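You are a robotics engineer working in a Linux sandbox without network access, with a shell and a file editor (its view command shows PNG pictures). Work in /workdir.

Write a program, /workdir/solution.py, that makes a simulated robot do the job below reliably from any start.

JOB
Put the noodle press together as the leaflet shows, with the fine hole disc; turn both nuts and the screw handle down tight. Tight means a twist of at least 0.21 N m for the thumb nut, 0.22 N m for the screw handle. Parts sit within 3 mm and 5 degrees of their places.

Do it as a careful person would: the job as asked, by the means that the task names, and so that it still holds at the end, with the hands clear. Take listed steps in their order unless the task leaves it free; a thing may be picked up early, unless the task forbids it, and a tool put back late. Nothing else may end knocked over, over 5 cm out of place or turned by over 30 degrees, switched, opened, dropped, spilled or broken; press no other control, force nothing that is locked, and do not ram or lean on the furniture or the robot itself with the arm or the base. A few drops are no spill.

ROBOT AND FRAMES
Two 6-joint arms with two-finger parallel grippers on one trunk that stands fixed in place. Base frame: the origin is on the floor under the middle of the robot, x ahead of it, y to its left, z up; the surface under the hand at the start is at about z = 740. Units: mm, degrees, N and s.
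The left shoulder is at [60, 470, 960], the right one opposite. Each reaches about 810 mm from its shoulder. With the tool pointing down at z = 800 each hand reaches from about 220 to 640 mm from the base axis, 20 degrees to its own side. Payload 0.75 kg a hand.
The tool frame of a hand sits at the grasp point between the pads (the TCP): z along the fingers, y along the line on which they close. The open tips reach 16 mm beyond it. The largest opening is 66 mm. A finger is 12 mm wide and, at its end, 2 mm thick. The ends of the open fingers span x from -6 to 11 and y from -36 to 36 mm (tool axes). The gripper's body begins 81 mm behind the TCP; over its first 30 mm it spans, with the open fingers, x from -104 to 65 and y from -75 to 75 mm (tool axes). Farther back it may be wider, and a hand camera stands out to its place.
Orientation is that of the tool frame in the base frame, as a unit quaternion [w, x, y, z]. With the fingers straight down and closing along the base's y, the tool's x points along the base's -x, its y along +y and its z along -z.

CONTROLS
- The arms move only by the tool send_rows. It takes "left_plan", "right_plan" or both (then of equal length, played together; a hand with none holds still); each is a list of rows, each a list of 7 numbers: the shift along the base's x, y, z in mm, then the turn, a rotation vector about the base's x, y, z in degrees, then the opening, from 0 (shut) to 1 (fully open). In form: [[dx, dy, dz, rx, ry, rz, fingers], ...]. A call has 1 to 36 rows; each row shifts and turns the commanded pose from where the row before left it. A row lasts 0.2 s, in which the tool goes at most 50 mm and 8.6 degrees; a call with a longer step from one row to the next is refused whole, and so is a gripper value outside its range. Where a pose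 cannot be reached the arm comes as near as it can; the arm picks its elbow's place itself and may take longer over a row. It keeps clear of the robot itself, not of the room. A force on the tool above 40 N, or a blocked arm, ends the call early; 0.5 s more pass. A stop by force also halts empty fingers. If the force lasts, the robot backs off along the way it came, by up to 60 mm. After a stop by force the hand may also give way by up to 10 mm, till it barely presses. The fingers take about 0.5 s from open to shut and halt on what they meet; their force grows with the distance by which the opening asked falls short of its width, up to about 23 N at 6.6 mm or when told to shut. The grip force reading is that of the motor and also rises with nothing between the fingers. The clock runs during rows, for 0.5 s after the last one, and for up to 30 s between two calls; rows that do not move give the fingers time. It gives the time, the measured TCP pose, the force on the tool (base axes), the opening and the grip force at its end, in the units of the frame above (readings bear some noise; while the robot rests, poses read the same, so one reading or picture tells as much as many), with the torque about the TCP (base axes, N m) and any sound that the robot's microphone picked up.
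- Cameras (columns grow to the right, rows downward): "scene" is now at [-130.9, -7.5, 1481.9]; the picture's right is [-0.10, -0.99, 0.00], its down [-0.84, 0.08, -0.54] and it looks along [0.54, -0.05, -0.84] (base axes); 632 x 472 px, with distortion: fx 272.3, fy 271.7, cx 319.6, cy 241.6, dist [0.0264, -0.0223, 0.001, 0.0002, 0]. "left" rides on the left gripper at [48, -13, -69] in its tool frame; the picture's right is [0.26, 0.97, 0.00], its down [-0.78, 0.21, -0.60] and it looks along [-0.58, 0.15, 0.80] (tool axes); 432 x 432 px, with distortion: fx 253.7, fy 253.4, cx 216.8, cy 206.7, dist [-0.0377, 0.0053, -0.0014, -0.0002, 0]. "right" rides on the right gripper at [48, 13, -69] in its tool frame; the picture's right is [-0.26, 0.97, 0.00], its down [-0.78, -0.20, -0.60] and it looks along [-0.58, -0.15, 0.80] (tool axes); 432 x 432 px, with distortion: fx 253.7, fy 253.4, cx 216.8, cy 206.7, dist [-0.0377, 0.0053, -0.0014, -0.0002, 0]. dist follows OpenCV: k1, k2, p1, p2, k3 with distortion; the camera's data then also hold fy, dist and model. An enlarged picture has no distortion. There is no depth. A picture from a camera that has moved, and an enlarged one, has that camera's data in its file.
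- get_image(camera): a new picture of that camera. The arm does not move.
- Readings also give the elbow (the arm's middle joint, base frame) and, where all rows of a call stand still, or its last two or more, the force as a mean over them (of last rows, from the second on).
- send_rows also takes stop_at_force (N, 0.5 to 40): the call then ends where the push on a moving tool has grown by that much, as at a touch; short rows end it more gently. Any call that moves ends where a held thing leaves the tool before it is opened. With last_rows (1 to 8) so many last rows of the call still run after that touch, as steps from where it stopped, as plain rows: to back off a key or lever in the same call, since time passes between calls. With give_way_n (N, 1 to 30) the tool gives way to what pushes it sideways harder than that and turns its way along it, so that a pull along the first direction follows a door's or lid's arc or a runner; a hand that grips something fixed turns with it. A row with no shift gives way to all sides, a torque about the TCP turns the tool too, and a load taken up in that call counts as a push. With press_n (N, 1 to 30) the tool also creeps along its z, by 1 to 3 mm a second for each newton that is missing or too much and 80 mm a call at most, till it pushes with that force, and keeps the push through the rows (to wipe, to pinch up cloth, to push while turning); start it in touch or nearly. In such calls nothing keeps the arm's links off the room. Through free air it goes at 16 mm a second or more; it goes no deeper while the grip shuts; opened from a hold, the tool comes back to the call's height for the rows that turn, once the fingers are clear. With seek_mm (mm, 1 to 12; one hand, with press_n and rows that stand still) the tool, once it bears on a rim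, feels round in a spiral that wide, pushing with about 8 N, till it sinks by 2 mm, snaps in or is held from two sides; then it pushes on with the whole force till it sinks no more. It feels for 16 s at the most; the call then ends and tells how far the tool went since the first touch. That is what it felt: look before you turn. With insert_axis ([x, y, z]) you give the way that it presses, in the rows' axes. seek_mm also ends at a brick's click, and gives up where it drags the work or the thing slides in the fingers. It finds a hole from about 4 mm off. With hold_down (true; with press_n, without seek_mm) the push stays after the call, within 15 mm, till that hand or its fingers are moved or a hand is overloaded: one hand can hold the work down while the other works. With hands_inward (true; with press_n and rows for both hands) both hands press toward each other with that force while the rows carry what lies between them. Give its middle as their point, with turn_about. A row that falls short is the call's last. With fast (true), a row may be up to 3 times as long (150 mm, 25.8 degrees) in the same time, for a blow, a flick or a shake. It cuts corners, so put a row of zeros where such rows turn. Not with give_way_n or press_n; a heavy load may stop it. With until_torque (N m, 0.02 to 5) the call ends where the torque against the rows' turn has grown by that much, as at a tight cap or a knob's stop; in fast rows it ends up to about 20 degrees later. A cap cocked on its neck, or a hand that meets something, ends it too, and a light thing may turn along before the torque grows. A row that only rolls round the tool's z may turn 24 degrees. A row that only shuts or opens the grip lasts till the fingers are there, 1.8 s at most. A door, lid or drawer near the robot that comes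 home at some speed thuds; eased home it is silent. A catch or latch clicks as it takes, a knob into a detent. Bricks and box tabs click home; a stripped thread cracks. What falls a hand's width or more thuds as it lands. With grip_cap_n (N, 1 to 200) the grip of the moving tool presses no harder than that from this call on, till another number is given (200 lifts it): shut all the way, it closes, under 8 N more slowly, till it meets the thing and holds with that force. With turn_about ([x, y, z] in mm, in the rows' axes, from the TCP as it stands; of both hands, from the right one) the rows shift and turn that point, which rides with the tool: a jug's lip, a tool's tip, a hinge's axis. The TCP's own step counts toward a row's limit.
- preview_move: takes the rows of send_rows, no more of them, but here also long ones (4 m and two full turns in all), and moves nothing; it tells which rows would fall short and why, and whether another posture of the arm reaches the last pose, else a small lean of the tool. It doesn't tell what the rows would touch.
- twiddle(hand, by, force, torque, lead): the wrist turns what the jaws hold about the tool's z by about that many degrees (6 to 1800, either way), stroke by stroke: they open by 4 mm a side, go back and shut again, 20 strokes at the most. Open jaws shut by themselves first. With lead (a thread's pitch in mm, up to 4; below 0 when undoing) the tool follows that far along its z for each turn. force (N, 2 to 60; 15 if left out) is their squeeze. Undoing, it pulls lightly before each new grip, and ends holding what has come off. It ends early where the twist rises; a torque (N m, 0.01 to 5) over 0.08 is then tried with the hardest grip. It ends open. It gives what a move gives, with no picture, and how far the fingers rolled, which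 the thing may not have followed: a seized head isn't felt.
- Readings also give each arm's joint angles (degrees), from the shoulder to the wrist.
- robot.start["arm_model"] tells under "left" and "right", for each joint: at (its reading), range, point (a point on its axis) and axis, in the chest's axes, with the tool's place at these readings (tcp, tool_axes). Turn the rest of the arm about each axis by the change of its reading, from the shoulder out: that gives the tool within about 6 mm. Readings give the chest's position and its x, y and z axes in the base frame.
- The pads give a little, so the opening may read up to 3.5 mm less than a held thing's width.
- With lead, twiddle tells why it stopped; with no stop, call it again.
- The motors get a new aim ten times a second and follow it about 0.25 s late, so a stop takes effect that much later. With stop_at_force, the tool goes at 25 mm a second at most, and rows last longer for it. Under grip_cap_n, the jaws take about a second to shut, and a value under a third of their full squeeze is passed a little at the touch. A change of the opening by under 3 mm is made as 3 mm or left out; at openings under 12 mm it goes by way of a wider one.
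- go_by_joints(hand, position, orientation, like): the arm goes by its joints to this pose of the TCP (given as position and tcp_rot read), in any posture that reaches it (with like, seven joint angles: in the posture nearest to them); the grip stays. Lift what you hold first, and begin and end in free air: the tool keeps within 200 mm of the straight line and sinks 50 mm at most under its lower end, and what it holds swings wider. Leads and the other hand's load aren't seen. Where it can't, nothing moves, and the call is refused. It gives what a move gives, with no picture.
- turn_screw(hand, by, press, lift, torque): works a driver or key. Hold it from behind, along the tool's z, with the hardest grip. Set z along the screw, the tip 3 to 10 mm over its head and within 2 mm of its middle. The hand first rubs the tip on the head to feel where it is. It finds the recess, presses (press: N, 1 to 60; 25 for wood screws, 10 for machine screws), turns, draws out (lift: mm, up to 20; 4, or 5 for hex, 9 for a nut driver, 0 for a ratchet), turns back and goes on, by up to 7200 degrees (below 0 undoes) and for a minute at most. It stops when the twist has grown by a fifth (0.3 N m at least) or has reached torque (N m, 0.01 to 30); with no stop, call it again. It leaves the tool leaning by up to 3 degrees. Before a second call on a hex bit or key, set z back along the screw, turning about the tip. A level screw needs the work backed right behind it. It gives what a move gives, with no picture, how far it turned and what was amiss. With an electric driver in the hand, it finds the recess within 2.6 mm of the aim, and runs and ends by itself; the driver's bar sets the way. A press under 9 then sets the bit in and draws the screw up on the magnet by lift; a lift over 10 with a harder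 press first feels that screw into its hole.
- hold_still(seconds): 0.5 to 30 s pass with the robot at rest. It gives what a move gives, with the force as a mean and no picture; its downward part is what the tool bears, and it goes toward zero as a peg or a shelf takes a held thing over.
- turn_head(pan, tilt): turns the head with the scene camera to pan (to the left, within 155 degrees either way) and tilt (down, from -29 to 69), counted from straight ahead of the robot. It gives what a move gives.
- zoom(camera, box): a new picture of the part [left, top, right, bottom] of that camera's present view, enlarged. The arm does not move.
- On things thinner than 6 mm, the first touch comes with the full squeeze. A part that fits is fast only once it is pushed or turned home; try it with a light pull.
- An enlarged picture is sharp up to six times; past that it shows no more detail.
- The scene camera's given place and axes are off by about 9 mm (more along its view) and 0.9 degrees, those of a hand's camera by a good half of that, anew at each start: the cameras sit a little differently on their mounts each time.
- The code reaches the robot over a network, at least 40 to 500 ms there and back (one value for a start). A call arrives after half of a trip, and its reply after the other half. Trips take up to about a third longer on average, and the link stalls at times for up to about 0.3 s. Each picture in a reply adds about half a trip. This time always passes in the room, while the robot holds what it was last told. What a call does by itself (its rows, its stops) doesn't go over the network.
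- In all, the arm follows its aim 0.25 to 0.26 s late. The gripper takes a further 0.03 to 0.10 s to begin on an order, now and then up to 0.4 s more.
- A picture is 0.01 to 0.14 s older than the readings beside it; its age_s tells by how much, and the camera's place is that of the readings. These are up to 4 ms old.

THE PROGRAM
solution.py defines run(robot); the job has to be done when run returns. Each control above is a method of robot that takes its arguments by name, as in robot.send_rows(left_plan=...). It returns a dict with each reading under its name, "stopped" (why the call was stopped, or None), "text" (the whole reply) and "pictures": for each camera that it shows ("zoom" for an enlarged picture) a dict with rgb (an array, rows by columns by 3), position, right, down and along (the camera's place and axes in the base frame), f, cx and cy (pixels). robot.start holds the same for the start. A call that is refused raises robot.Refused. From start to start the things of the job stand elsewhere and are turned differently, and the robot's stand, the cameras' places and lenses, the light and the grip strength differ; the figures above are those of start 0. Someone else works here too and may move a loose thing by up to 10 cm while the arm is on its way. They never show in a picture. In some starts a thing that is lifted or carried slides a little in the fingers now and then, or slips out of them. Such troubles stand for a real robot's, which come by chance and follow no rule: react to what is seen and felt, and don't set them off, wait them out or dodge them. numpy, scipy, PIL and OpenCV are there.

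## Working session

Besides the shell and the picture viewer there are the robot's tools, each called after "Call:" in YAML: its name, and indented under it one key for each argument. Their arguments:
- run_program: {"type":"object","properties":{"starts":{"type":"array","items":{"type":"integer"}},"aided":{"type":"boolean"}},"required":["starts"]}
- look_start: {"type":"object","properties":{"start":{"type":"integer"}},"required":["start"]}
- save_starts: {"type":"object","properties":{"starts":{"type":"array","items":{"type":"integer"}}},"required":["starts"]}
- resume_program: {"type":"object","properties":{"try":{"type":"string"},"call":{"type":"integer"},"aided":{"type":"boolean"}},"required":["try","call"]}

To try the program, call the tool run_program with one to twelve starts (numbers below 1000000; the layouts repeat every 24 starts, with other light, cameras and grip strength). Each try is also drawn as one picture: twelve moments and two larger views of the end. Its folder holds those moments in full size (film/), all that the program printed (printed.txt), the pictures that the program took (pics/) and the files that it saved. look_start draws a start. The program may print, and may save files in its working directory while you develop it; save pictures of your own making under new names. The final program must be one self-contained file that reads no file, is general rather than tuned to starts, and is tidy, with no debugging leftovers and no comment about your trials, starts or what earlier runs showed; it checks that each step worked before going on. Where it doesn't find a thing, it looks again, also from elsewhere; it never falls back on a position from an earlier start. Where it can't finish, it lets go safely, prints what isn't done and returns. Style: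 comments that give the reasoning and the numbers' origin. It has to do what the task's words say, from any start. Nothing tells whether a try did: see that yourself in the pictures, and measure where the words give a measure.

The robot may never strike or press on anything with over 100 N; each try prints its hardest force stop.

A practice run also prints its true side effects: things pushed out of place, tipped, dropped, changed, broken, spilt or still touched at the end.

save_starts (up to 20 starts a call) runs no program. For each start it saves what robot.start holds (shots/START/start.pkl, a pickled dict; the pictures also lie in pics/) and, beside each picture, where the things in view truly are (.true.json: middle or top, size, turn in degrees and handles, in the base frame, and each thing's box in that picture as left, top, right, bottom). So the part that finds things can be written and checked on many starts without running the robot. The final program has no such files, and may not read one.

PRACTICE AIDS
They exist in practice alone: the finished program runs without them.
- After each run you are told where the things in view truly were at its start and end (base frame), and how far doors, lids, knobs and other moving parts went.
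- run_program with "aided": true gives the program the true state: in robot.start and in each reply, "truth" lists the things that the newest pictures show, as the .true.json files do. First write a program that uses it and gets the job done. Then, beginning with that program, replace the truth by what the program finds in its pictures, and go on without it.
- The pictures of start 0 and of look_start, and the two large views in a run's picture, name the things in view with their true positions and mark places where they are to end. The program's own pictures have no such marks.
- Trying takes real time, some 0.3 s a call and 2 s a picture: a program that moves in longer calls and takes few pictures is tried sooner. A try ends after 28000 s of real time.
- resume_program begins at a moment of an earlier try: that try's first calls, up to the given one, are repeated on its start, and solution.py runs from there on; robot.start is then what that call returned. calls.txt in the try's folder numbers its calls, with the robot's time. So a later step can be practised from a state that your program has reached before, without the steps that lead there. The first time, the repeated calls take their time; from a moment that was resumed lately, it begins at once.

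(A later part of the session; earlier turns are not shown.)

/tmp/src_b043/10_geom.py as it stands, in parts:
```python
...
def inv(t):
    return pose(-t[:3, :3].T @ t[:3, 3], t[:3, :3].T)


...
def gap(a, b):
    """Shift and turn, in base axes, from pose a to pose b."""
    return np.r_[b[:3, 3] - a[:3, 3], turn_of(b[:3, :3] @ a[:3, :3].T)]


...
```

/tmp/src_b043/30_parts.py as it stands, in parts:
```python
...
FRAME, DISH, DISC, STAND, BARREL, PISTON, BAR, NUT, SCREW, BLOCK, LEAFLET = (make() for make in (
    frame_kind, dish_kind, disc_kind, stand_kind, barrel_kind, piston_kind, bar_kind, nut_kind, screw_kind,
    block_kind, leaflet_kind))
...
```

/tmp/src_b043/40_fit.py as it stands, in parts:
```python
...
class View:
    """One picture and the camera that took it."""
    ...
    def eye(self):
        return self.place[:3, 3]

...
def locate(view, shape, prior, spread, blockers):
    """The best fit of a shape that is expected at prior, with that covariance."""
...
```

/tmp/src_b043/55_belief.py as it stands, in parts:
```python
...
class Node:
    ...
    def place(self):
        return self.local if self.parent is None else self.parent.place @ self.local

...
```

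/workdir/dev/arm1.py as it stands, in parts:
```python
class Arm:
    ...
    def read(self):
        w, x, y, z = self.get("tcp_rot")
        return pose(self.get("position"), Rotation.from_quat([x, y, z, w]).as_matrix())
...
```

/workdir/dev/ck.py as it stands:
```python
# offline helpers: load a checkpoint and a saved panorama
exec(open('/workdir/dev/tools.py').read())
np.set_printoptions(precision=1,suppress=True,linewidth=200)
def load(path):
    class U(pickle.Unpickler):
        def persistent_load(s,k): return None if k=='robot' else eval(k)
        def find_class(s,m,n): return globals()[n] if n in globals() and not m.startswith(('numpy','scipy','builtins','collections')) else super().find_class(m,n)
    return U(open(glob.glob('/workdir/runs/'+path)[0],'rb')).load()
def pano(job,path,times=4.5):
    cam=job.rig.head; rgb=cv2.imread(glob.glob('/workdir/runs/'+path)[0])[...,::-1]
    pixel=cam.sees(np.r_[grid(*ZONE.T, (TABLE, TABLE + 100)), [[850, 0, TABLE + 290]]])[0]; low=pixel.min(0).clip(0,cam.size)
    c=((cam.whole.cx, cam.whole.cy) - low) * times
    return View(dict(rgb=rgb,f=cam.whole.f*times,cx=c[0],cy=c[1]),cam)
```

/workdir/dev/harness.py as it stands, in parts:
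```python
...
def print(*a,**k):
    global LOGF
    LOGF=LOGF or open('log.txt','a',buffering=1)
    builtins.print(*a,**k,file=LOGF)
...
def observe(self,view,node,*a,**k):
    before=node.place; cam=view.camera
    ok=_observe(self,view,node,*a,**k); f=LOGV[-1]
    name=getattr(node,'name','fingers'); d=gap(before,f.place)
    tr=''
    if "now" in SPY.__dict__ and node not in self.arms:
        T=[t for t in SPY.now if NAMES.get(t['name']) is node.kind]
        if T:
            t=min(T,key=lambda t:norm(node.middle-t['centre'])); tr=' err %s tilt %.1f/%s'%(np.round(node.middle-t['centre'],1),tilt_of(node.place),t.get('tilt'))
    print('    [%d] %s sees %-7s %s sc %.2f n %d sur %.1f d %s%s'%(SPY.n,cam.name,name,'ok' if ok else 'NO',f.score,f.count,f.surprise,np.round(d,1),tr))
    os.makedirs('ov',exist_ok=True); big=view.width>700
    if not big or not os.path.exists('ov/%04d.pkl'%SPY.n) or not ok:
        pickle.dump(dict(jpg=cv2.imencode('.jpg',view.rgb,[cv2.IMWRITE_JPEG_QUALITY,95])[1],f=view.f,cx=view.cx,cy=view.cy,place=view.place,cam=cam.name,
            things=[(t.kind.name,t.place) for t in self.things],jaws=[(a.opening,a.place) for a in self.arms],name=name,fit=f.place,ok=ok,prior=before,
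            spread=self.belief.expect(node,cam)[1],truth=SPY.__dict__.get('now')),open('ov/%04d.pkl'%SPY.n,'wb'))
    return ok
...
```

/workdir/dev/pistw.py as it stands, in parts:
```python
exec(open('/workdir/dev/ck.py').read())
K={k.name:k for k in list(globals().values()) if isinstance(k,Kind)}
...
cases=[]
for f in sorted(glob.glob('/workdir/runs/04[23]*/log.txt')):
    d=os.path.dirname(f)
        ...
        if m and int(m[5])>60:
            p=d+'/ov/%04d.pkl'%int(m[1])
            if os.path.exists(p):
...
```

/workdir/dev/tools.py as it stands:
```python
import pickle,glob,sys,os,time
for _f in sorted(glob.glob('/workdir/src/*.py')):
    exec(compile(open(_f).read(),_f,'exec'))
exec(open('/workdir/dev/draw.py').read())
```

```bash
cd /workdir; sed -n 170,240p runs/043_start98/log.txt | cut -c1-190
```

```text
  rehearsed None 5 8.5
  rehearsed ('left', 17) 7 inf
  rehearsed ('left', 17) 7 inf
  rehearsed ('left', 20) 7 inf
  rehearsed ('left', 27) 7 inf
  rehearsed ('right', 30) 7 inf
  rehearsed ('right', 32) 7 inf
  rehearsed ('right', 37) 7 inf
  rehearsed ('right', 38) 7 inf
  rehearsed ('right', 33) 7 inf
  rehearsed ('right', 36) 7 inf
  rehearsed ('right', 36) 7 inf
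  rehearsed ('right', 40) 7 inf
  rehearsed ('right', 39) 7 inf
  rehearsed ('right', 41) 7 inf
[155 t=324] PICK disc left from [403.5 332.3 752. ] tilt 10 w 51 back False
    [157] left sees disc    ok sc 1.00 n 163 sur 1.7 d [ 0.5  0.7 -1.1 -0.   0.2 -4.7] err [ 1.  -2.4  0.5] tilt 0.1/0
    [159] left sees disc    ok sc 0.94 n 163 sur 1.9 d [ 1.1  0.  -1.6 -0.   0.2  3.2] err [ 1.6 -2.3  0.4] tilt 0.1/0
    settle left in 1: [ 0.6  0.   0.6 -0.3  0.2  0.2]
    [161] left sees disc    ok sc 0.95 n 162 sur 0.2 d [ 0.1 -0.   0.  -0.1  0.1  0. ] err [ 1.7 -2.3  0.4] tilt 0.2/0
    holes 28
[165 t=361]   grasped left 48.6 32.8
    [167] left sees disc    ok sc 0.87 n 140 sur 0.8 d [ 1.3  0.1  0.4 -0.2 -0.2 -0. ] err [ 2.2 -2.2 -0.2] tilt 0.7/1
[167 t=363]   picked 48.6 32.7 in hand [ 3.7  0.4  0.3 -0.2  0.2  0.3]
[167 t=363] BRING disc
    [170] left sees disc    ok sc 0.95 n 139 sur 1.4 d [ 0.4 -0.1 -0.9 -0.8 -0.8 -0.1] err [ 1.2 -2.3 -0.6] tilt 0.6/2
    [171] left sees frame   ok sc 0.86 n 394 sur 0.1 d [-0.5 -0.4  0.1 -0.   0.1  0.1] err [ 0.  -2.6  0. ] tilt 0.2/0
    [173] left sees frame   ok sc 0.81 n 319 sur 0.1 d [-0.2  0.1  0.1  0.   0.1 -0. ] err [ 0.1 -2.6  0. ] tilt 0.2/0
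    settle left in 3: [-0.1  0.6 -1.   0.1  0.3  0.1]
    [177] left sees frame   ok sc 0.70 n 256 sur 0.4 d [-0.1  0.   0.5 -0.   0.  -0. ] err [ 0.  -2.6  0.1] tilt 0.2/0
    [177] left sees disc    ok sc 0.95 n 140 sur 0.4 d [ 0.1 -0.1 -0.2 -0.3 -0.1 -0. ] err [ 1.  -2.6 -1.8] tilt 0.8/2
    settle left in 3: [ 0.3 -0.2  0.9  0.1  0.1 -0.3]
    [181] left sees frame   ok sc 0.72 n 279 sur 0.1 d [-0.   0.   0.2  0.  -0.  -0. ] err [ 0.1 -2.6  0.1] tilt 0.2/0
    [181] left sees disc    ok sc 0.97 n 143 sur 12.0 d [-1.2  0.3 -1.6 -1.8 -3.9  0.3] err [ 0.7 -2.4 -0.4] tilt 4.4/5
    settle left in 1: [ 0.4 -0.3  1.  -0.1 -0.1 -0. ]
    [183] left sees frame   ok sc 0.76 n 270 sur 0.1 d [-0.3  0.   0.3 -0.   0.   0. ] err [ 0.  -2.6  0.1] tilt 0.2/0
    [183] left sees disc    ok sc 0.96 n 144 sur 4.6 d [-0.3  0.  -1.9 -1.3 -2.6  1.7] err [ 0.2 -2.4 -0.2] tilt 2.8/4
    settle left in 2: [ 0.5  0.1  0.2  0.1 -0.1 -0.2]
    [186] left sees frame   ok sc 0.80 n 283 sur 0.2 d [-0.2  0.1 -0.2  0.1  0.1  0. ] err [ 0.  -2.6  0.1] tilt 0.2/0
    [186] left sees disc    ok sc 0.96 n 144 sur 0.4 d [-0.  -0.  -0.2 -0.1 -0.2 -1.1] err [ 0.3 -3.  -1.1] tilt 0.4/1
    settle left in 1: [-0.4 -0.2 -1.3  0.1  0.1  0.1]
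    [188] left sees frame   ok sc 0.80 n 278 sur 0.7 d [0.1 0.3 0.2 0.  0.  0. ] err [ 0.  -2.6  0.1] tilt 0.2/0
    [188] left sees disc    ok sc 0.91 n 144 sur 0.2 d [ 0.  -0.  -0.1 -0.   0.1  0.3] err [ 0.4 -2.3 -0.6] tilt 0.3/1
[188 t=429]   lined [ 0.4  0.4  0.8 -0.1  0.   0.2]
    push short [ 0.6 -0.4  1.5] [3.7, -2.4, 2.3]
[189 t=431]   let go disc [-0.8  0.2 94.6] tilt 0.2 tool [  5.4   3.2 113.6]
[191 t=434] TROUBLE the left hand cannot reach that far
Trying again, as the left hand cannot reach that far.
    [207] scene sees frame   ok sc 0.83 n 562 sur 0.4 d [ 1.5  0.2 -1.4 -0.  -0.  -0.1] err [ 0.3 -2.5  0. ] tilt 0.2/0
    [207] scene sees bar     ok sc 0.96 n 285 sur 0.1 d [ 0.5 -0.2 -0.8  0.   0.  -0. ] err [-4.2 -4.4  6.1] tilt 0.1/0
    [207] scene sees screw   ok sc 0.72 n 149 sur 0.1 d [ 0.3 -0.  -0.6 -0.   0.   0. ] err [-2.8  0.  -0.5] tilt 93.0/93
    [207] scene sees barrel  ok sc 0.89 n 126 sur 0.3 d [-1.3 -0.4  1.3 -0.  -0.   1.3] err [-0.8 -5.5  0. ] tilt 0.0/0
    [207] scene sees block   ok sc 0.87 n 182 sur 0.5 d [-1.   0.5  1.7  0.   0.  -0. ]
    [207] scene sees piston  ok sc 0.52 n 97 sur 0.0 d [ 0.1 -0.  -0.2 -0.  -0.  -0. ] err [  9.3  -6.4 -18.9] tilt 102.0/0
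    [207] scene sees disc    ok sc 0.89 n 66 sur 0.0 d [ 0.1  0.1 -0.3  0.  -0.  -0.1] err [ 0.7 -2.1  0.5] tilt 0.0/0
    [207] scene sees first nut ok sc 0.97 n 47 sur 0.0 d [-0.  -0.1 -0.2 -0.   0.  -0. ] err [-1.2 -5.   1.9] tilt 0.0/0
    [207] scene sees second nut ok sc 0.92 n 50 sur 0.0 d [ 0.  -0.1 -0.2  0.   0.   0. ] err [-4.6 -3.6  1.9] tilt 0.0/0
== checkpoint 207 disc t=442 cpu=383
[207 t=442] ADVANCED disc True [ 0. -0.  0.]
    [222] scene sees frame   ok sc 0.83 n 561 sur 0.3 d [ 1.2  0.1 -1.4  0.  -0.  -0. ] err [ 0.4 -2.5  0. ] tilt 0.2/0
    [222] scene sees bar     ok sc 0.96 n 285 sur 0.1 d [ 0.6 -0.2 -0.8  0.   0.  -0. ] err [-4.2 -4.4  6.1] tilt 0.1/0
    [222] scene sees screw   ok sc 0.73 n 149 sur 0.1 d [ 0.3 -0.  -0.6 -0.   0.   0. ] err [-2.8  0.  -0.5] tilt 93.0/93
    [222] scene sees barrel  ok sc 0.89 n 126 sur 0.3 d [-1.4 -0.4  1.4 -0.  -0.  -0.1] err [-0.8 -5.6  0. ] tilt 0.1/0
    [222] scene sees block   ok sc 0.88 n 182 sur 0.4 d [-1.   0.5  1.7  0.   0.  -0. ]
    [222] scene sees piston  ok sc 0.52 n 97 sur 0.0 d [ 0.1 -0.1 -0.2 -0.  -0.  -0. ] err [  9.3  -6.4 -18.9] tilt 102.0/0
    [222] scene sees disc    ok sc 0.89 n 66 sur 0.0 d [ 0.2  0.1 -0.3  0.  -0.  -0.1] err [ 0.7 -2.1  0.5] tilt 0.0/0
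    [222] scene sees first nut ok sc 0.98 n 47 sur 0.0 d [ 0.  -0.  -0.2 -0.   0.  -0. ] err [-1.2 -5.   1.9] tilt 0.0/0
    [222] scene sees second nut ok sc 0.91 n 50 sur 0.0 d [ 0.1 -0.1 -0.2  0.   0.   0. ] err [-4.6 -3.6  1.9] tilt 0.0/0
== checkpoint 222 barrel t=442 cpu=384
  rehearsed None 5 5.1
  rehearsed ('left', 17) 6 inf
```

```bash
cd /workdir; cat dev/dishstat.py; python3 dev/dishstat.py | tail -70
```

```text
import re,glob,numpy as np
np.set_printoptions(precision=2,suppress=True)
out=[]
for d in sorted(glob.glob('/workdir/runs/03[4-9]_*')+glob.glob('/workdir/runs/0[4-9]*')):
    try: L=open(d+'/log.txt').read()
    except: continue
    for m in re.finditer(r'inspected dish \[(.*?)\] tilt \S+ world \[(.*?)\]\n\s+TRUTH press frame \[(.*?)\].*\n\s+TRUTH catch dish \[(.*?)\]',L):
        w=np.array(m[2].split(),float); f,t=(np.array(m[k].split(','),float)[:2] for k in(3,4))
        late='ADVANCED screw True' in L[:m.start()]
        out.append((late,*(t-f-w),np.hypot(*w)))
o=np.array(out)
for late in(0,1):
    e=o[o[:,0]==late][:,1:3]; print(late,len(e),'mean',e.mean(0),'sd',e.std(0),'max',np.sort(np.hypot(*e.T))[-6:])
0 69 mean [ 0.32 -0.07] sd [0.67 0.71] max [1.55 1.58 1.7  1.71 1.77 2.55]
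1 34 mean [0.44 0.16] sd [0.67 0.98] max [1.82 1.98 2.   2.04 2.11 2.24]
```

```bash
cd /workdir; cat > dev/dishseq.py <<'E'
import re,glob,numpy as np
np.set_printoptions(precision=1,suppress=True)
for d in sorted(glob.glob('/workdir/runs/03[8-9]_*')+glob.glob('/workdir/runs/0[4-9]*')):
    try: L=open(d+'/log.txt').read()
    except: continue
    s=''
    for m in re.finditer(r'inspected dish \[(.*?)\] tilt \S+ world \[(.*?)\]\n\s+TRUTH press frame \[(.*?)\].*\n\s+TRUTH catch dish \[(.*?)\]|(HAUL)|(PICK dish)',L):
        if m[5]: s+=' HAUL'; continue
        if m[6]: s+=' P'; continue
        w=np.array(m[2].split(),float); f,t=(np.array(m[k].split(','),float)[:2] for k in(3,4))
        late='ADVANCED screw True' in L[:m.start()]
        s+=' %s(%.1f,%.1f|%d,%d)'%('L' if late else '',*w,*(t-f))
    print(d[14:],s)
E
python3 dev/dishseq.py
```

```text
038_start1  HAUL P P P (-2.1,0.0|-2,0) P (-0.7,0.0|-1,0) L(-0.4,-0.5|0,0)
038_start10  HAUL P (2.6,-0.1|3,0) P (0.2,-1.3|0,0) L(-0.1,-0.7|0,0)
038_start2  HAUL P (2.2,-2.2|2,-3) P (0.1,0.1|0,-1) L(0.3,0.8|0,-1)
038_start27  HAUL P (0.2,-1.6|1,-1) P (2.3,-3.6|3,-4) P (0.1,-3.7|1,-4) P (0.5,-1.1|1,-1)
038_start33  P HAUL P (-0.3,-0.4|1,0) L(-0.2,-0.4|0,0)
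038_start35  P (-0.3,-0.8|0,-1)
038_start4  HAUL P P P P (-0.0,0.3|0,0) L(0.1,-2.0|0,0)
038_start5  HAUL P P (0.4,-0.2|1,0)
038_start6  HAUL P (0.7,-0.1|1,0) L(-0.1,0.7|1,1)
038_start8  HAUL P P P (-0.5,0.1|-1,1) L(-0.6,0.4|-1,1)
039_start3 
039_start4 
039_start7 
039_start9 
040_start3 
040_start4 
040_start7 
040_start9 
041_start0 
041_start3 
041_start7 
041_start9 
042_start27  HAUL P P (2.5,-0.2|3,0) P (1.2,-2.2|2,-2) P (0.2,0.4|1,1) L(0.2,0.8|1,0)
042_start35  P (0.8,-1.5|1,-2) P (-2.7,1.3|-3,1) P (1.3,-1.6|2,-2) L(1.3,-1.2|2,-2)
042_start48  HAUL P P (1.4,-0.5|1,0) L(1.4,-1.0|1,1)
042_start49  HAUL P P (-0.8,0.7|0,1)
042_start5  HAUL P (0.7,-1.3|1,-2) P P P P P P P P L(-0.7,1.0|0,0)
042_start50  HAUL P (-0.6,-1.4|-1,-2) P (0.8,3.6|0,3) P (-0.0,-0.7|-1,-1)
042_start52  HAUL P (-1.0,-2.3|-1,-4) P (0.9,1.7|1,2) P (0.2,2.4|0,2) P (-0.0,-0.6|0,-2) L(0.3,-2.7|0,-2) P L(-0.1,0.1|0,1)
042_start54  HAUL P P (-0.5,1.0|0,2) L(-0.8,2.2|-1,2) P P P L(1.0,3.9|1,5) P L(-0.2,-0.5|0,-1)
042_start55  P P P (-0.1,1.3|0,2) L(-0.2,0.9|0,2)
042_start56  HAUL P P P (-0.7,0.1|0,0) L(-0.8,0.3|-1,0)
043_start101  HAUL P (0.9,-1.2|0,-1) L(0.7,-0.4|1,-2)
043_start51  HAUL P P (-0.8,-0.8|0,-1) L(-0.5,-0.7|0,-1)
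043_start57  P HAUL P (-0.2,-0.0|1,0) L(-0.4,0.4|1,0)
043_start58  HAUL P (0.3,-0.5|1,-1) L(0.6,-1.6|1,-1)
043_start72  HAUL P (-1.6,-0.6|-1,-1) P (-0.9,-0.8|0,-2) L(-1.2,-2.9|-1,-2) P L(1.0,0.9|2,2)
043_start73  HAUL P (-0.3,-2.4|-1,-3) P (2.7,2.5|3,4) P (1.5,0.1|1,-1) L(1.4,-0.2|1,-1)
043_start74  HAUL P (-2.4,-1.7|-2,-3) P (1.8,0.6|2,1) P (-0.8,-1.9|0,-2) L(-1.0,-1.8|-1,-2)
043_start77  HAUL P (-0.2,-1.8|0,-2) P (-2.5,1.0|-3,0) P (-0.7,-0.6|-1,-1) L(-1.3,0.5|0,-1)
043_start79  P P P (0.4,1.5|0,3) P (2.5,-1.9|2,-1) P (0.9,-0.3|0,1) L(1.0,-0.8|1,1)
043_start98  P (0.0,-1.1|1,-1)
```

```bash
cd /workdir; cat > dev/dishseq2.py <<'E'
import re,glob,numpy as np
np.set_printoptions(precision=1,suppress=True)
for d in sorted(glob.glob('/workdir/runs/04[2-9]*')):
    try: L=open(d+'/log.txt').read()
    except: continue
    for m in re.finditer(r'lined \[([^\]]*?)\]\n((?:\s+push short[^\n]*\n)+)\[(\d+)[^\n]*let go dish \[([^\]]*?)\] tilt (\S+) tool \[([^\]]*?)\]\n(.*?)inspected dish \[(.*?)\]',L,re.S):
        if 'TROUBLE' in m[7]: continue
        a=lambda s:np.array(s.split(),float)
        g,t,i=a(m[4]),a(m[6]),a(m[8]); u=t[:2]/np.hypot(*t[:2]); v=np.array([-u[1],u[0]])
        push=re.findall(r'short \[(.*?)\]',m[2])[-1]
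        print(d[14:].ljust(13),m[3].rjust(4),'lined',a(m[1])[:3],'push',a(push),'letgo',g,'tilt',m[5],'tool',t,'end',i[:2],'moved radial %.1f tang %.1f'%((i-g)[:2]@u,(i-g)[:2]@v))
E
python3 dev/dishseq2.py
```

```text
042_start27    185 lined [ 0.7 -0.3  0.3] push [ 0.4 -0.2  0.8] letgo [ 0.1 -0.3 13.9] tilt 0.3 tool [-45.4  18.   35. ] end [-0.1 -2.5] moved radial -0.6 tang 2.1
042_start27    213 lined [ 0.  -0.2  0.1] push [ 0.2  0.4 -0.5] letgo [-0.5  0.3 14.7] tilt 0.4 tool [ 8.1 46.7 31.3] end [-2.2 -1.3] moved radial -1.9 tang 1.4
042_start27    241 lined [ 0.7 -0.2  0.4] push [-0.  -0.2 -0.6] letgo [-0.1 -0.6 14.7] tilt 0.7 tool [-45.9  15.7  33.5] end [ 0.4 -0.2] moved radial -0.3 tang -0.5
042_start35     86 lined [-0.2 -0.3  0.4] push [ 0.   0.4 -0.3] letgo [-0.3 -0.5 14.8] tilt 0.2 tool [-9.3 47.  32.1] end [-0.1 -1.6] moved radial -1.1 tang 0.0
042_start35    127 lined [-0.6  0.   0.3] push [ 0.6 -0.4  0.3] letgo [-1.1  0.9 14.1] tilt 0.1 tool [  4.4 -47.8  35.6] end [-1.7  2.5] moved radial -1.6 tang -0.5
042_start35    158 lined [ 0.1 -0.8 -1.3] push [-0.4  0.4 -1.2] letgo [-0.  -1.2 15.6] tilt 0.3 tool [-17.6  42.9  32.9] end [ 0.4 -2.1] moved radial -1.0 tang -0.0
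042_start48    215 lined [-0.2  0.2 -0.7] push [-0.   0.1  0.2] letgo [ 0.3  0.3 13.5] tilt 0.8 tool [ 48.7 -15.4  40.2] end [ 1.3 -0.8] moved radial 1.3 tang -0.7
042_start49    208 lined [0.4 0.6 0.3] push [0.4 0.5 0.1] letgo [ 0.2  0.1 14.4] tilt 0.0 tool [ 10.7 -47.1  32.5] end [0.5 1. ] moved radial -0.8 tang 0.5
042_start5     139 lined [ 0.4 -0.2 -0.2] push [ 0.4  0.2 -1.1] letgo [ 0.  -0.4 15.5] tilt 0.2 tool [-18.1  44.4  33.6] end [ 0.7 -1.2] moved radial -1.0 tang -0.3
042_start5    1247 lined [-0.3  0.3 -1.1] push [-1.2  0.6 -0.7] letgo [ 0.2 -0.9 15.1] tilt 0.2 tool [  9.4 -48.3  33.5] end [0.5 1.1] moved radial -1.9 tang 0.7
042_start50    140 lined [-0.3  0.2 -0.4] push [-0.2  0.7 -1.6] letgo [-0.3 -0.7 16.3] tilt 0.7 tool [-17.6  44.6  33. ] end [-0.1 -1.5] moved radial -0.8 tang 0.1
042_start50    171 lined [ 0.1  0.3 -0.5] push [ 0.7 -1.2  0.1] letgo [-1.   0.9 14.5] tilt 0.1 tool [-38.7 -28.9  31.5] end [-0.8  3.5] moved radial -1.7 tang -2.0
042_start50    203 lined [-0.5  0.1 -0.3] push [-0.1  0.3 -0.6] letgo [-0.3 -0.3 15. ] tilt 0.6 tool [-17.7  44.5  32.2] end [ 0.2 -0.7] moved radial -0.6 tang -0.3
042_start52    185 lined [ 0.6 -0.1 -0.8] push [ 0.4 -0.4 -0. ] letgo [ 0.2  0.2 14.4] tilt 0.4 tool [-10.9  47.1  35.1] end [-2.  -1.6] moved radial -1.3 tang 2.5
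042_start52    217 lined [-0.2 -0.8 -0. ] push [ 0.3 -0.4 -0.3] letgo [-0.7  0.1 14.9] tilt 0.1 tool [-42.8 -24.3  33.3] end [1.5 1. ] moved radial -2.4 tang 0.3
042_start52    249 lined [-0.5  0.1 -0.3] push [-0.9 -0.6 -1.4] letgo [ 0.7  0.7 16. ] tilt 0.2 tool [ 46.8 -13.9  33.8] end [1.4 2. ] moved radial 0.3 tang 1.4
042_start52    287 lined [0.6 0.  0.4] push [ 0.8 -0.4 -0.5] letgo [-0.1  0.5 14.8] tilt 0.5 tool [-10.4  47.2  32.9] end [-0.3 -0.6] moved radial -1.0 tang 0.4
042_start52   1021 lined [0.4 0.7 0. ] push [0.5 1.1 0.4] letgo [-0.7 -0.1 14. ] tilt 0.3 tool [-24.  -43.2  32. ] end [-0.1  0.1] moved radial -0.5 tang 0.4
042_start54    186 lined [-0.1  0.2 -0.2] push [ 0.3  0.3 -1.6] letgo [-0.4  0.2 16.3] tilt 0.3 tool [ 34.4 -35.1  36.4] end [-0.1  1.1] moved radial -0.4 tang 0.8
042_start54   1034 lined [-0.4  0.1  0.4] push [-1.2 -1.8  0.4] letgo [ 1.5  1.5 14.1] tilt 0.1 tool [-35.8 -29.5  31.2] end [2.5 3. ] moved radial -1.7 tang -0.5
042_start54   1064 lined [ 0.2  0.4 -1. ] push [-0.1  0.6  0.6] letgo [ 0.  -0.5 14.4] tilt 0.8 tool [38.3 31.8 34.3] end [-0.4 -0.4] moved radial -0.2 tang 0.3
042_start55    164 lined [-0.5 -0.  -0.4] push [-0.2  0.1 -1.2] letgo [-0.3 -0.3 15.7] tilt 0.2 tool [ 47.1 -12.8  36.1] end [0.1 1.3] moved radial -0.0 tang 1.6
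042_start56    220 lined [ 0.5  0.5 -0.3] push [ 0.2  0.6 -0. ] letgo [ 0.  -0.4 14.4] tilt 0.4 tool [ 25.4 -40.3  31.8] end [-0.4  0.5] moved radial -1.0 tang 0.1
043_start101   142 lined [-0.1  0.   0.8] push [ 0.2  0.2 -0.8] letgo [-0.2 -0.2 15.4] tilt 0.2 tool [-17.2  45.4  32.8] end [ 1.  -1.1] moved radial -1.3 tang -0.8
043_start51    202 lined [-0.  -0.2  0.5] push [ 0.3 -0.4 -1.1] letgo [ 0.3  0.3 15.8] tilt 0.3 tool [-46.8  14.2  37.4] end [-0.8  0.8] moved radial 1.2 tang -0.2
043_start57    188 lined [-0.3 -0.4 -0.6] push [-0.6 -0.5 -1.2] letgo [ 0.   0.3 15.7] tilt 0.2 tool [ 46.3 -15.8  34.2] end [-0.  -0.2] moved radial 0.2 tang -0.5
043_start58    164 lined [ 0.4 -0.1  1.4] push [-0.1 -0.8 -0.1] letgo [ 1.  -0.1 14.5] tilt 0.4 tool [45.8 21.3 36.7] end [-0.2 -0.5] moved radial -1.3 tang 0.1
043_start72    162 lined [-0.3  0.1  0.6] push [ 0.9 -0.4  0.4] letgo [-1.2  0.4 14.2] tilt 0.3 tool [41.2 22.4 32. ] end [-1.5 -0.8] moved radial -0.8 tang -0.9
043_start72    199 lined [0.1 0.2 0.2] push [-0.1  0.3 -1.8] letgo [ 0.4 -0.7 16.5] tilt 0.4 tool [45.3 15.7 33.8] end [-0.8 -0.9] moved radial -1.2 tang 0.2
043_start72    858 lined [0.7 0.1 0. ] push [-0.5 -0.2 -0.5] letgo [ 1.2  0.4 14.8] tilt 0.5 tool [ -6.6 -47.5  32.8] end [0.9 0.9] moved radial -0.5 tang -0.4
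043_start73    119 lined [ 0.5 -0.1 -0.4] push [-0.1  0.3 -1.3] letgo [ 0.4 -0.4 15.7] tilt 0.2 tool [-16.6  44.3  33.7] end [ 0.3 -2.4] moved radial -1.8 tang 0.8
043_start73    155 lined [ 0.3  0.1 -0.7] push [-0.1 -0.5 -1.5] letgo [ 0.3  0.6 16.1] tilt 0.1 tool [-16.8 -45.5  35.1] end [2.1 3.1] moved radial -3.0 tang 0.8
043_start73    187 lined [ 0.8 -0.2  0. ] push [-0.4  0.3 -1. ] letgo [ 1.3 -0.2 15.5] tilt 0.4 tool [-8.6 47.1 32.9] end [1.4 0.5] moved radial 0.7 tang -0.2
043_start74    232 lined [ 0.   0.5 -0.5] push [ 1.4  1.1 -2.1] letgo [ 1.5 -0.5 16.5] tilt 0.3 tool [ 11.1 -48.2  34. ] end [ 2.9 -0.4] moved radial 0.2 tang 1.4
043_start74    261 lined [ 0.5  0.3 -0.7] push [-0.5 -0.7 -1.1] letgo [-1.6 -0.2 15.7] tilt 0.1 tool [ 35.8 -29.9  33.4] end [-1.8  0.8] moved radial -0.8 tang 0.6
043_start74    320 lined [-0.1 -0.4 -0.9] push [-0.4  0.7  0. ] letgo [ 0.6  0.9 14.6] tilt 0.3 tool [-42.3  23.1  32. ] end [1.9 0.8] moved radial -1.2 tang -0.5
043_start77    156 lined [ 0.1 -0.6 -0.6] push [-0.2  0.3 -1. ] letgo [ 0.2 -0.8 15.6] tilt 0.1 tool [-17.7  44.2  32.9] end [ 0.1 -1.9] moved radial -1.0 tang 0.5
043_start77    187 lined [ 0.3 -0.1  0. ] push [1.7 0.2 0.5] letgo [-1.6 -0.6 14. ] tilt 0.4 tool [ 35.3 -31.9  31.9] end [-2.7  0.6] moved radial -1.6 tang 0.2
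043_start77    215 lined [-0.7  0.4  1.1] push [ 0.9  0.3 -0.3] letgo [-1.5 -0.4 15.5] tilt 0.8 tool [-43.2  24.6  32.7] end [-0.6 -0.8] moved radial -1.0 tang -0.1
043_start79    155 lined [ 0.6  0.1 -1.5] push [-0.5 -0.5 -0.9] letgo [ 0.6  0.6 15.5] tilt 0.5 tool [ -9.8 -46.   32.6] end [0.6 1.4] moved radial -0.8 tang -0.2
043_start79    203 lined [0.  0.1 0.2] push [ 0.2 -0.2 -0. ] letgo [-0.1  0.3 14.5] tilt 0.1 tool [12.6 47.7 35.7] end [ 2.2 -2.3] moved radial -1.9 tang -2.9
043_start79    233 lined [0.1 0.5 0.5] push [-0.2  0.6 -0.3] letgo [ 0.4 -0.3 14.5] tilt 0.5 tool [ -9.8 -46.9  32.4] end [ 0.9 -0.4] moved radial -0.0 tang 0.5
043_start98    127 lined [ 0.2 -0.4  0.3] push [ 0.6 -0.4 -0.1] letgo [-0.2 -0.  14.9] tilt 0.6 tool [-45.  -15.8  31.9] end [ 1.  -0.6] moved radial -0.9 tang 1.0
```

```bash
cd /workdir; cat > dev/dishscene.py <<'E'
exec(open('/workdir/dev/ck.py').read())
import re
np.set_printoptions(precision=2,suppress=True)
K={k.name:k for k in list(globals().values()) if isinstance(k,Kind)}
class C: place=np.eye(4); arm=None
E=[]
for d in sorted(glob.glob('/workdir/runs/04[23]*')):
    L=open(d+'/log.txt').read()
    if 'ADVANCED dish True' not in L: continue
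    after=L[L.index('ADVANCED dish True'):]
    calls=[int(n) for n in re.findall(r'\[(\d+)\] scene sees frame\s+ok',after)]
    calls=[n for n in calls if os.path.exists(d+'/ov/%04d.pkl'%n)]
    for n in calls[:1]+calls[-1:]:
        e=pickle.load(open(d+'/ov/%04d.pkl'%n,'rb')); C.place=e['place']
        v=View(dict(rgb=cv2.imdecode(e['jpg'],1),f=e['f'],cx=e['cx'],cy=e['cy']),C)
        T={t['name']:t for t in e['truth']}
        if 'catch dish' not in T: continue
        F=[p for k,p in e['things'] if k=='frame'][0]; D=[p for k,p in e['things'] if k=='dish']
        if not D: continue
        D=D[0]
        bl=lambda name:[(K[k].shape,p) for k,p in e['things'] if k!=name]
        ff=locate(v,FRAME.shape,F,np.diag(np.square([2,2,2,.1,.1,.5])),bl('frame'))
        D0=ff.place@inv(F)@D
        fd=locate(v,DISH.shape,D0,np.diag(np.square([2.5,2.5,.1,.1,.1,.1])),bl('dish'))
        tr=np.subtract(T['catch dish']['centre'],T['press frame']['centre'])[:2]
        m=gap(ff.place,fd.place)[:2]; b=gap(F,D)[:2]
        print(d[14:].ljust(13),n,'truth',tr,'belief',b,'scene',m,'sc %.2f n %d'%(fd.score,fd.count),'sd',np.sqrt(np.diag(fd.spread)[:2]),np.sqrt(np.diag(ff.spread)[:3]))
        E.append([n==calls[0],*(tr-b),*(tr-m),*(tr-(m+b)/2)])
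E=np.array(E)
for first in(1,0):
    e=E[E[:,0]==first][:,1:]; print(first,len(e),'mean',e.mean(0),'sd',e.std(0))
E
python3 dev/dishscene.py
```

```text
042_start27   265 truth [1. 1.] belief [0.15 0.41] scene [-0.66 -0.04] sc 0.61 n 227 sd [0.33 0.23] [0.78 0.35 0.87]
042_start27   1052 truth [1. 0.] belief [0.14 0.38] scene [-1.08 -0.09] sc 0.67 n 202 sd [0.31 0.23] [0.79 0.36 0.92]
042_start35   185 truth [ 2. -2.] belief [ 1.34 -1.6 ] scene [ 0.26 -2.98] sc 0.50 n 231 sd [0.35 0.25] [0.86 0.34 0.98]
042_start35   957 truth [ 2. -2.] belief [ 1.36 -1.57] scene [-0.04 -3.1 ] sc 0.56 n 210 sd [0.32 0.24] [0.88 0.35 1.07]
042_start48   241 truth [1. 0.] belief [ 1.42 -0.48] scene [0.44 1.32] sc 0.68 n 245 sd [0.21 0.15] [0.59 0.16 0.85]
042_start48   880 truth [1. 1.] belief [ 1.44 -0.53] scene [0.22 1.36] sc 0.66 n 227 sd [0.22 0.16] [0.62 0.17 0.97]
042_start49   234 truth [0. 1.] belief [-0.82  0.67] scene [-1.35  0.88] sc 0.71 n 255 sd [0.19 0.18] [0.47 0.16 0.68]
042_start49   640 truth [0. 1.] belief [-0.8   0.68] scene [-1.61  0.94] sc 0.71 n 235 sd [0.2  0.18] [0.47 0.16 0.68]
042_start5    165 truth [ 1. -2.] belief [ 0.71 -1.23] scene [ 0.35 -2.47] sc 0.55 n 209 sd [0.33 0.23] [1.01 0.43 1.1 ]
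042_start5    1219 truth [-91.  47.] belief [-90.01  44.12] scene [-90.09  44.81] sc 0.49 n 337 sd [0.22 0.22] [1.   0.87 1.16]
042_start50   229 truth [-1. -1.] belief [-0.04 -0.76] scene [-0.98 -2.03] sc 0.73 n 220 sd [0.22 0.18] [0.62 0.19 0.89]
042_start50   447 truth [-1. -1.] belief [-0.05 -0.77] scene [-1.15 -2.03] sc 0.68 n 193 sd [0.26 0.18] [0.65 0.21 0.97]
042_start52   318 truth [ 0. -2.] belief [-0.02 -0.64] scene [-0.81 -0.83] sc 0.72 n 257 sd [0.17 0.14] [0.52 0.14 0.76]
042_start52   990 truth [ 0. -2.] belief [-0.04 -0.65] scene [-1.02 -0.88] sc 0.69 n 239 sd [0.19 0.15] [0.54 0.15 0.84]
042_start54   217 truth [0. 2.] belief [-0.54  0.99] scene [-1.47  2.83] sc 0.59 n 238 sd [0.27 0.21] [0.75 0.33 0.88]
042_start55   196 truth [0. 2.] belief [-0.09  1.32] scene [-0.78  2.97] sc 0.59 n 288 sd [0.22 0.15] [0.69 0.16 0.9 ]
042_start55   812 truth [0. 2.] belief [-0.08  1.31] scene [-1.21  2.97] sc 0.57 n 258 sd [0.24 0.15] [0.7  0.17 0.98]
042_start56   243 truth [0. 0.] belief [-0.69  0.11] scene [-1.89  1.14] sc 0.71 n 234 sd [0.22 0.2 ] [0.59 0.2  0.85]
042_start56   856 truth [-1.  0.] belief [-0.67  0.08] scene [-2.14  1.19] sc 0.70 n 212 sd [0.24 0.2 ] [0.63 0.21 0.94]
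043_start101  168 truth [ 0. -1.] belief [ 0.84 -1.2 ] scene [ 0.17 -2.98] sc 0.64 n 180 sd [0.33 0.24] [0.97 0.42 1.09]
043_start101  1020 truth [ 1. -2.] belief [ 0.85 -1.2 ] scene [-0.43 -3.23] sc 0.70 n 158 sd [0.34 0.24] [0.95 0.43 1.12]
043_start51   228 truth [ 0. -1.] belief [-0.84 -0.81] scene [-1.31 -1.22] sc 0.56 n 274 sd [0.26 0.2 ] [0.67 0.3  0.79]
043_start51   982 truth [ 0. -1.] belief [-0.86 -0.81] scene [-1.86 -1.34] sc 0.59 n 237 sd [0.26 0.2 ] [0.68 0.31 0.85]
043_start57   214 truth [1. 0.] belief [-0.21 -0.02] scene [-1.17 -0.39] sc 0.49 n 276 sd [0.28 0.21] [0.65 0.3  0.73]
043_start57   906 truth [1. 0.] belief [-0.2  -0.03] scene [-1.43 -0.51] sc 0.56 n 244 sd [0.27 0.2 ] [0.68 0.32 0.81]
043_start58   187 truth [ 1. -1.] belief [ 0.26 -0.52] scene [-0.24 -0.85] sc 0.67 n 225 sd [0.24 0.22] [0.64 0.21 0.86]
043_start58   797 truth [ 1. -1.] belief [ 0.27 -0.51] scene [-0.74 -0.77] sc 0.62 n 204 sd [0.28 0.23] [0.67 0.23 0.96]
043_start72   226 truth [ 0. -2.] belief [-0.88 -0.78] scene [-1.97 -1.47] sc 0.61 n 283 sd [0.19 0.16] [0.59 0.16 0.83]
043_start72   832 truth [-1. -2.] belief [-0.85 -0.81] scene [-2.27 -1.56] sc 0.63 n 266 sd [0.19 0.15] [0.57 0.16 0.89]
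043_start73   214 truth [ 1. -1.] belief [1.53 0.15] scene [ 0.73 -1.6 ] sc 0.73 n 228 sd [0.19 0.15] [0.66 0.17 0.94]
043_start73   1015 truth [ 1. -1.] belief [1.53 0.16] scene [ 0.57 -1.7 ] sc 0.70 n 210 sd [0.22 0.15] [0.72 0.19 1.08]
043_start74   344 truth [ 0. -2.] belief [-0.84 -1.86] scene [-1.86 -0.7 ] sc 0.49 n 233 sd [0.29 0.24] [0.63 0.22 0.86]
043_start74   1077 truth [-1. -2.] belief [-0.81 -1.9 ] scene [-2.37 -0.75] sc 0.52 n 211 sd [0.28 0.23] [0.67 0.24 0.95]
043_start77   246 truth [-1. -1.] belief [-0.73 -0.61] scene [-1.06 -1.85] sc 0.60 n 206 sd [0.29 0.22] [1.02 0.43 1.06]
043_start77   1035 truth [ 0. -1.] belief [-0.74 -0.62] scene [-1.86 -2.24] sc 0.62 n 174 sd [0.34 0.22] [0.99 0.43 1.09]
043_start79   257 truth [0. 1.] belief [ 0.95 -0.29] scene [-0.21  1.28] sc 0.61 n 236 sd [0.29 0.2 ] [0.74 0.17 0.97]
043_start79   857 truth [1. 1.] belief [ 0.94 -0.31] scene [-0.81  1.2 ] sc 0.57 n 212 sd [0.31 0.21] [0.77 0.19 1.06]
043_start98   155 truth [ 1. -1.] belief [-0.  -1.1] scene [-0.58 -0.98] sc 0.62 n 258 sd [0.26 0.2 ] [0.71 0.15 0.79]
043_start98   432 truth [ 1. -1.] belief [-0.05 -1.12] scene [-1.11 -1.1 ] sc 0.62 n 229 sd [0.27 0.2 ] [0.71 0.16 0.82]
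1 20 mean [ 0.28 -0.09  1.07 -0.    0.67 -0.04] sd [0.69 0.69 0.72 0.91 0.69 0.55]
0 19 mean [0.19 0.01 1.34 0.15 0.76 0.08] sd [0.65 1.   0.78 0.92 0.7  0.76]
```

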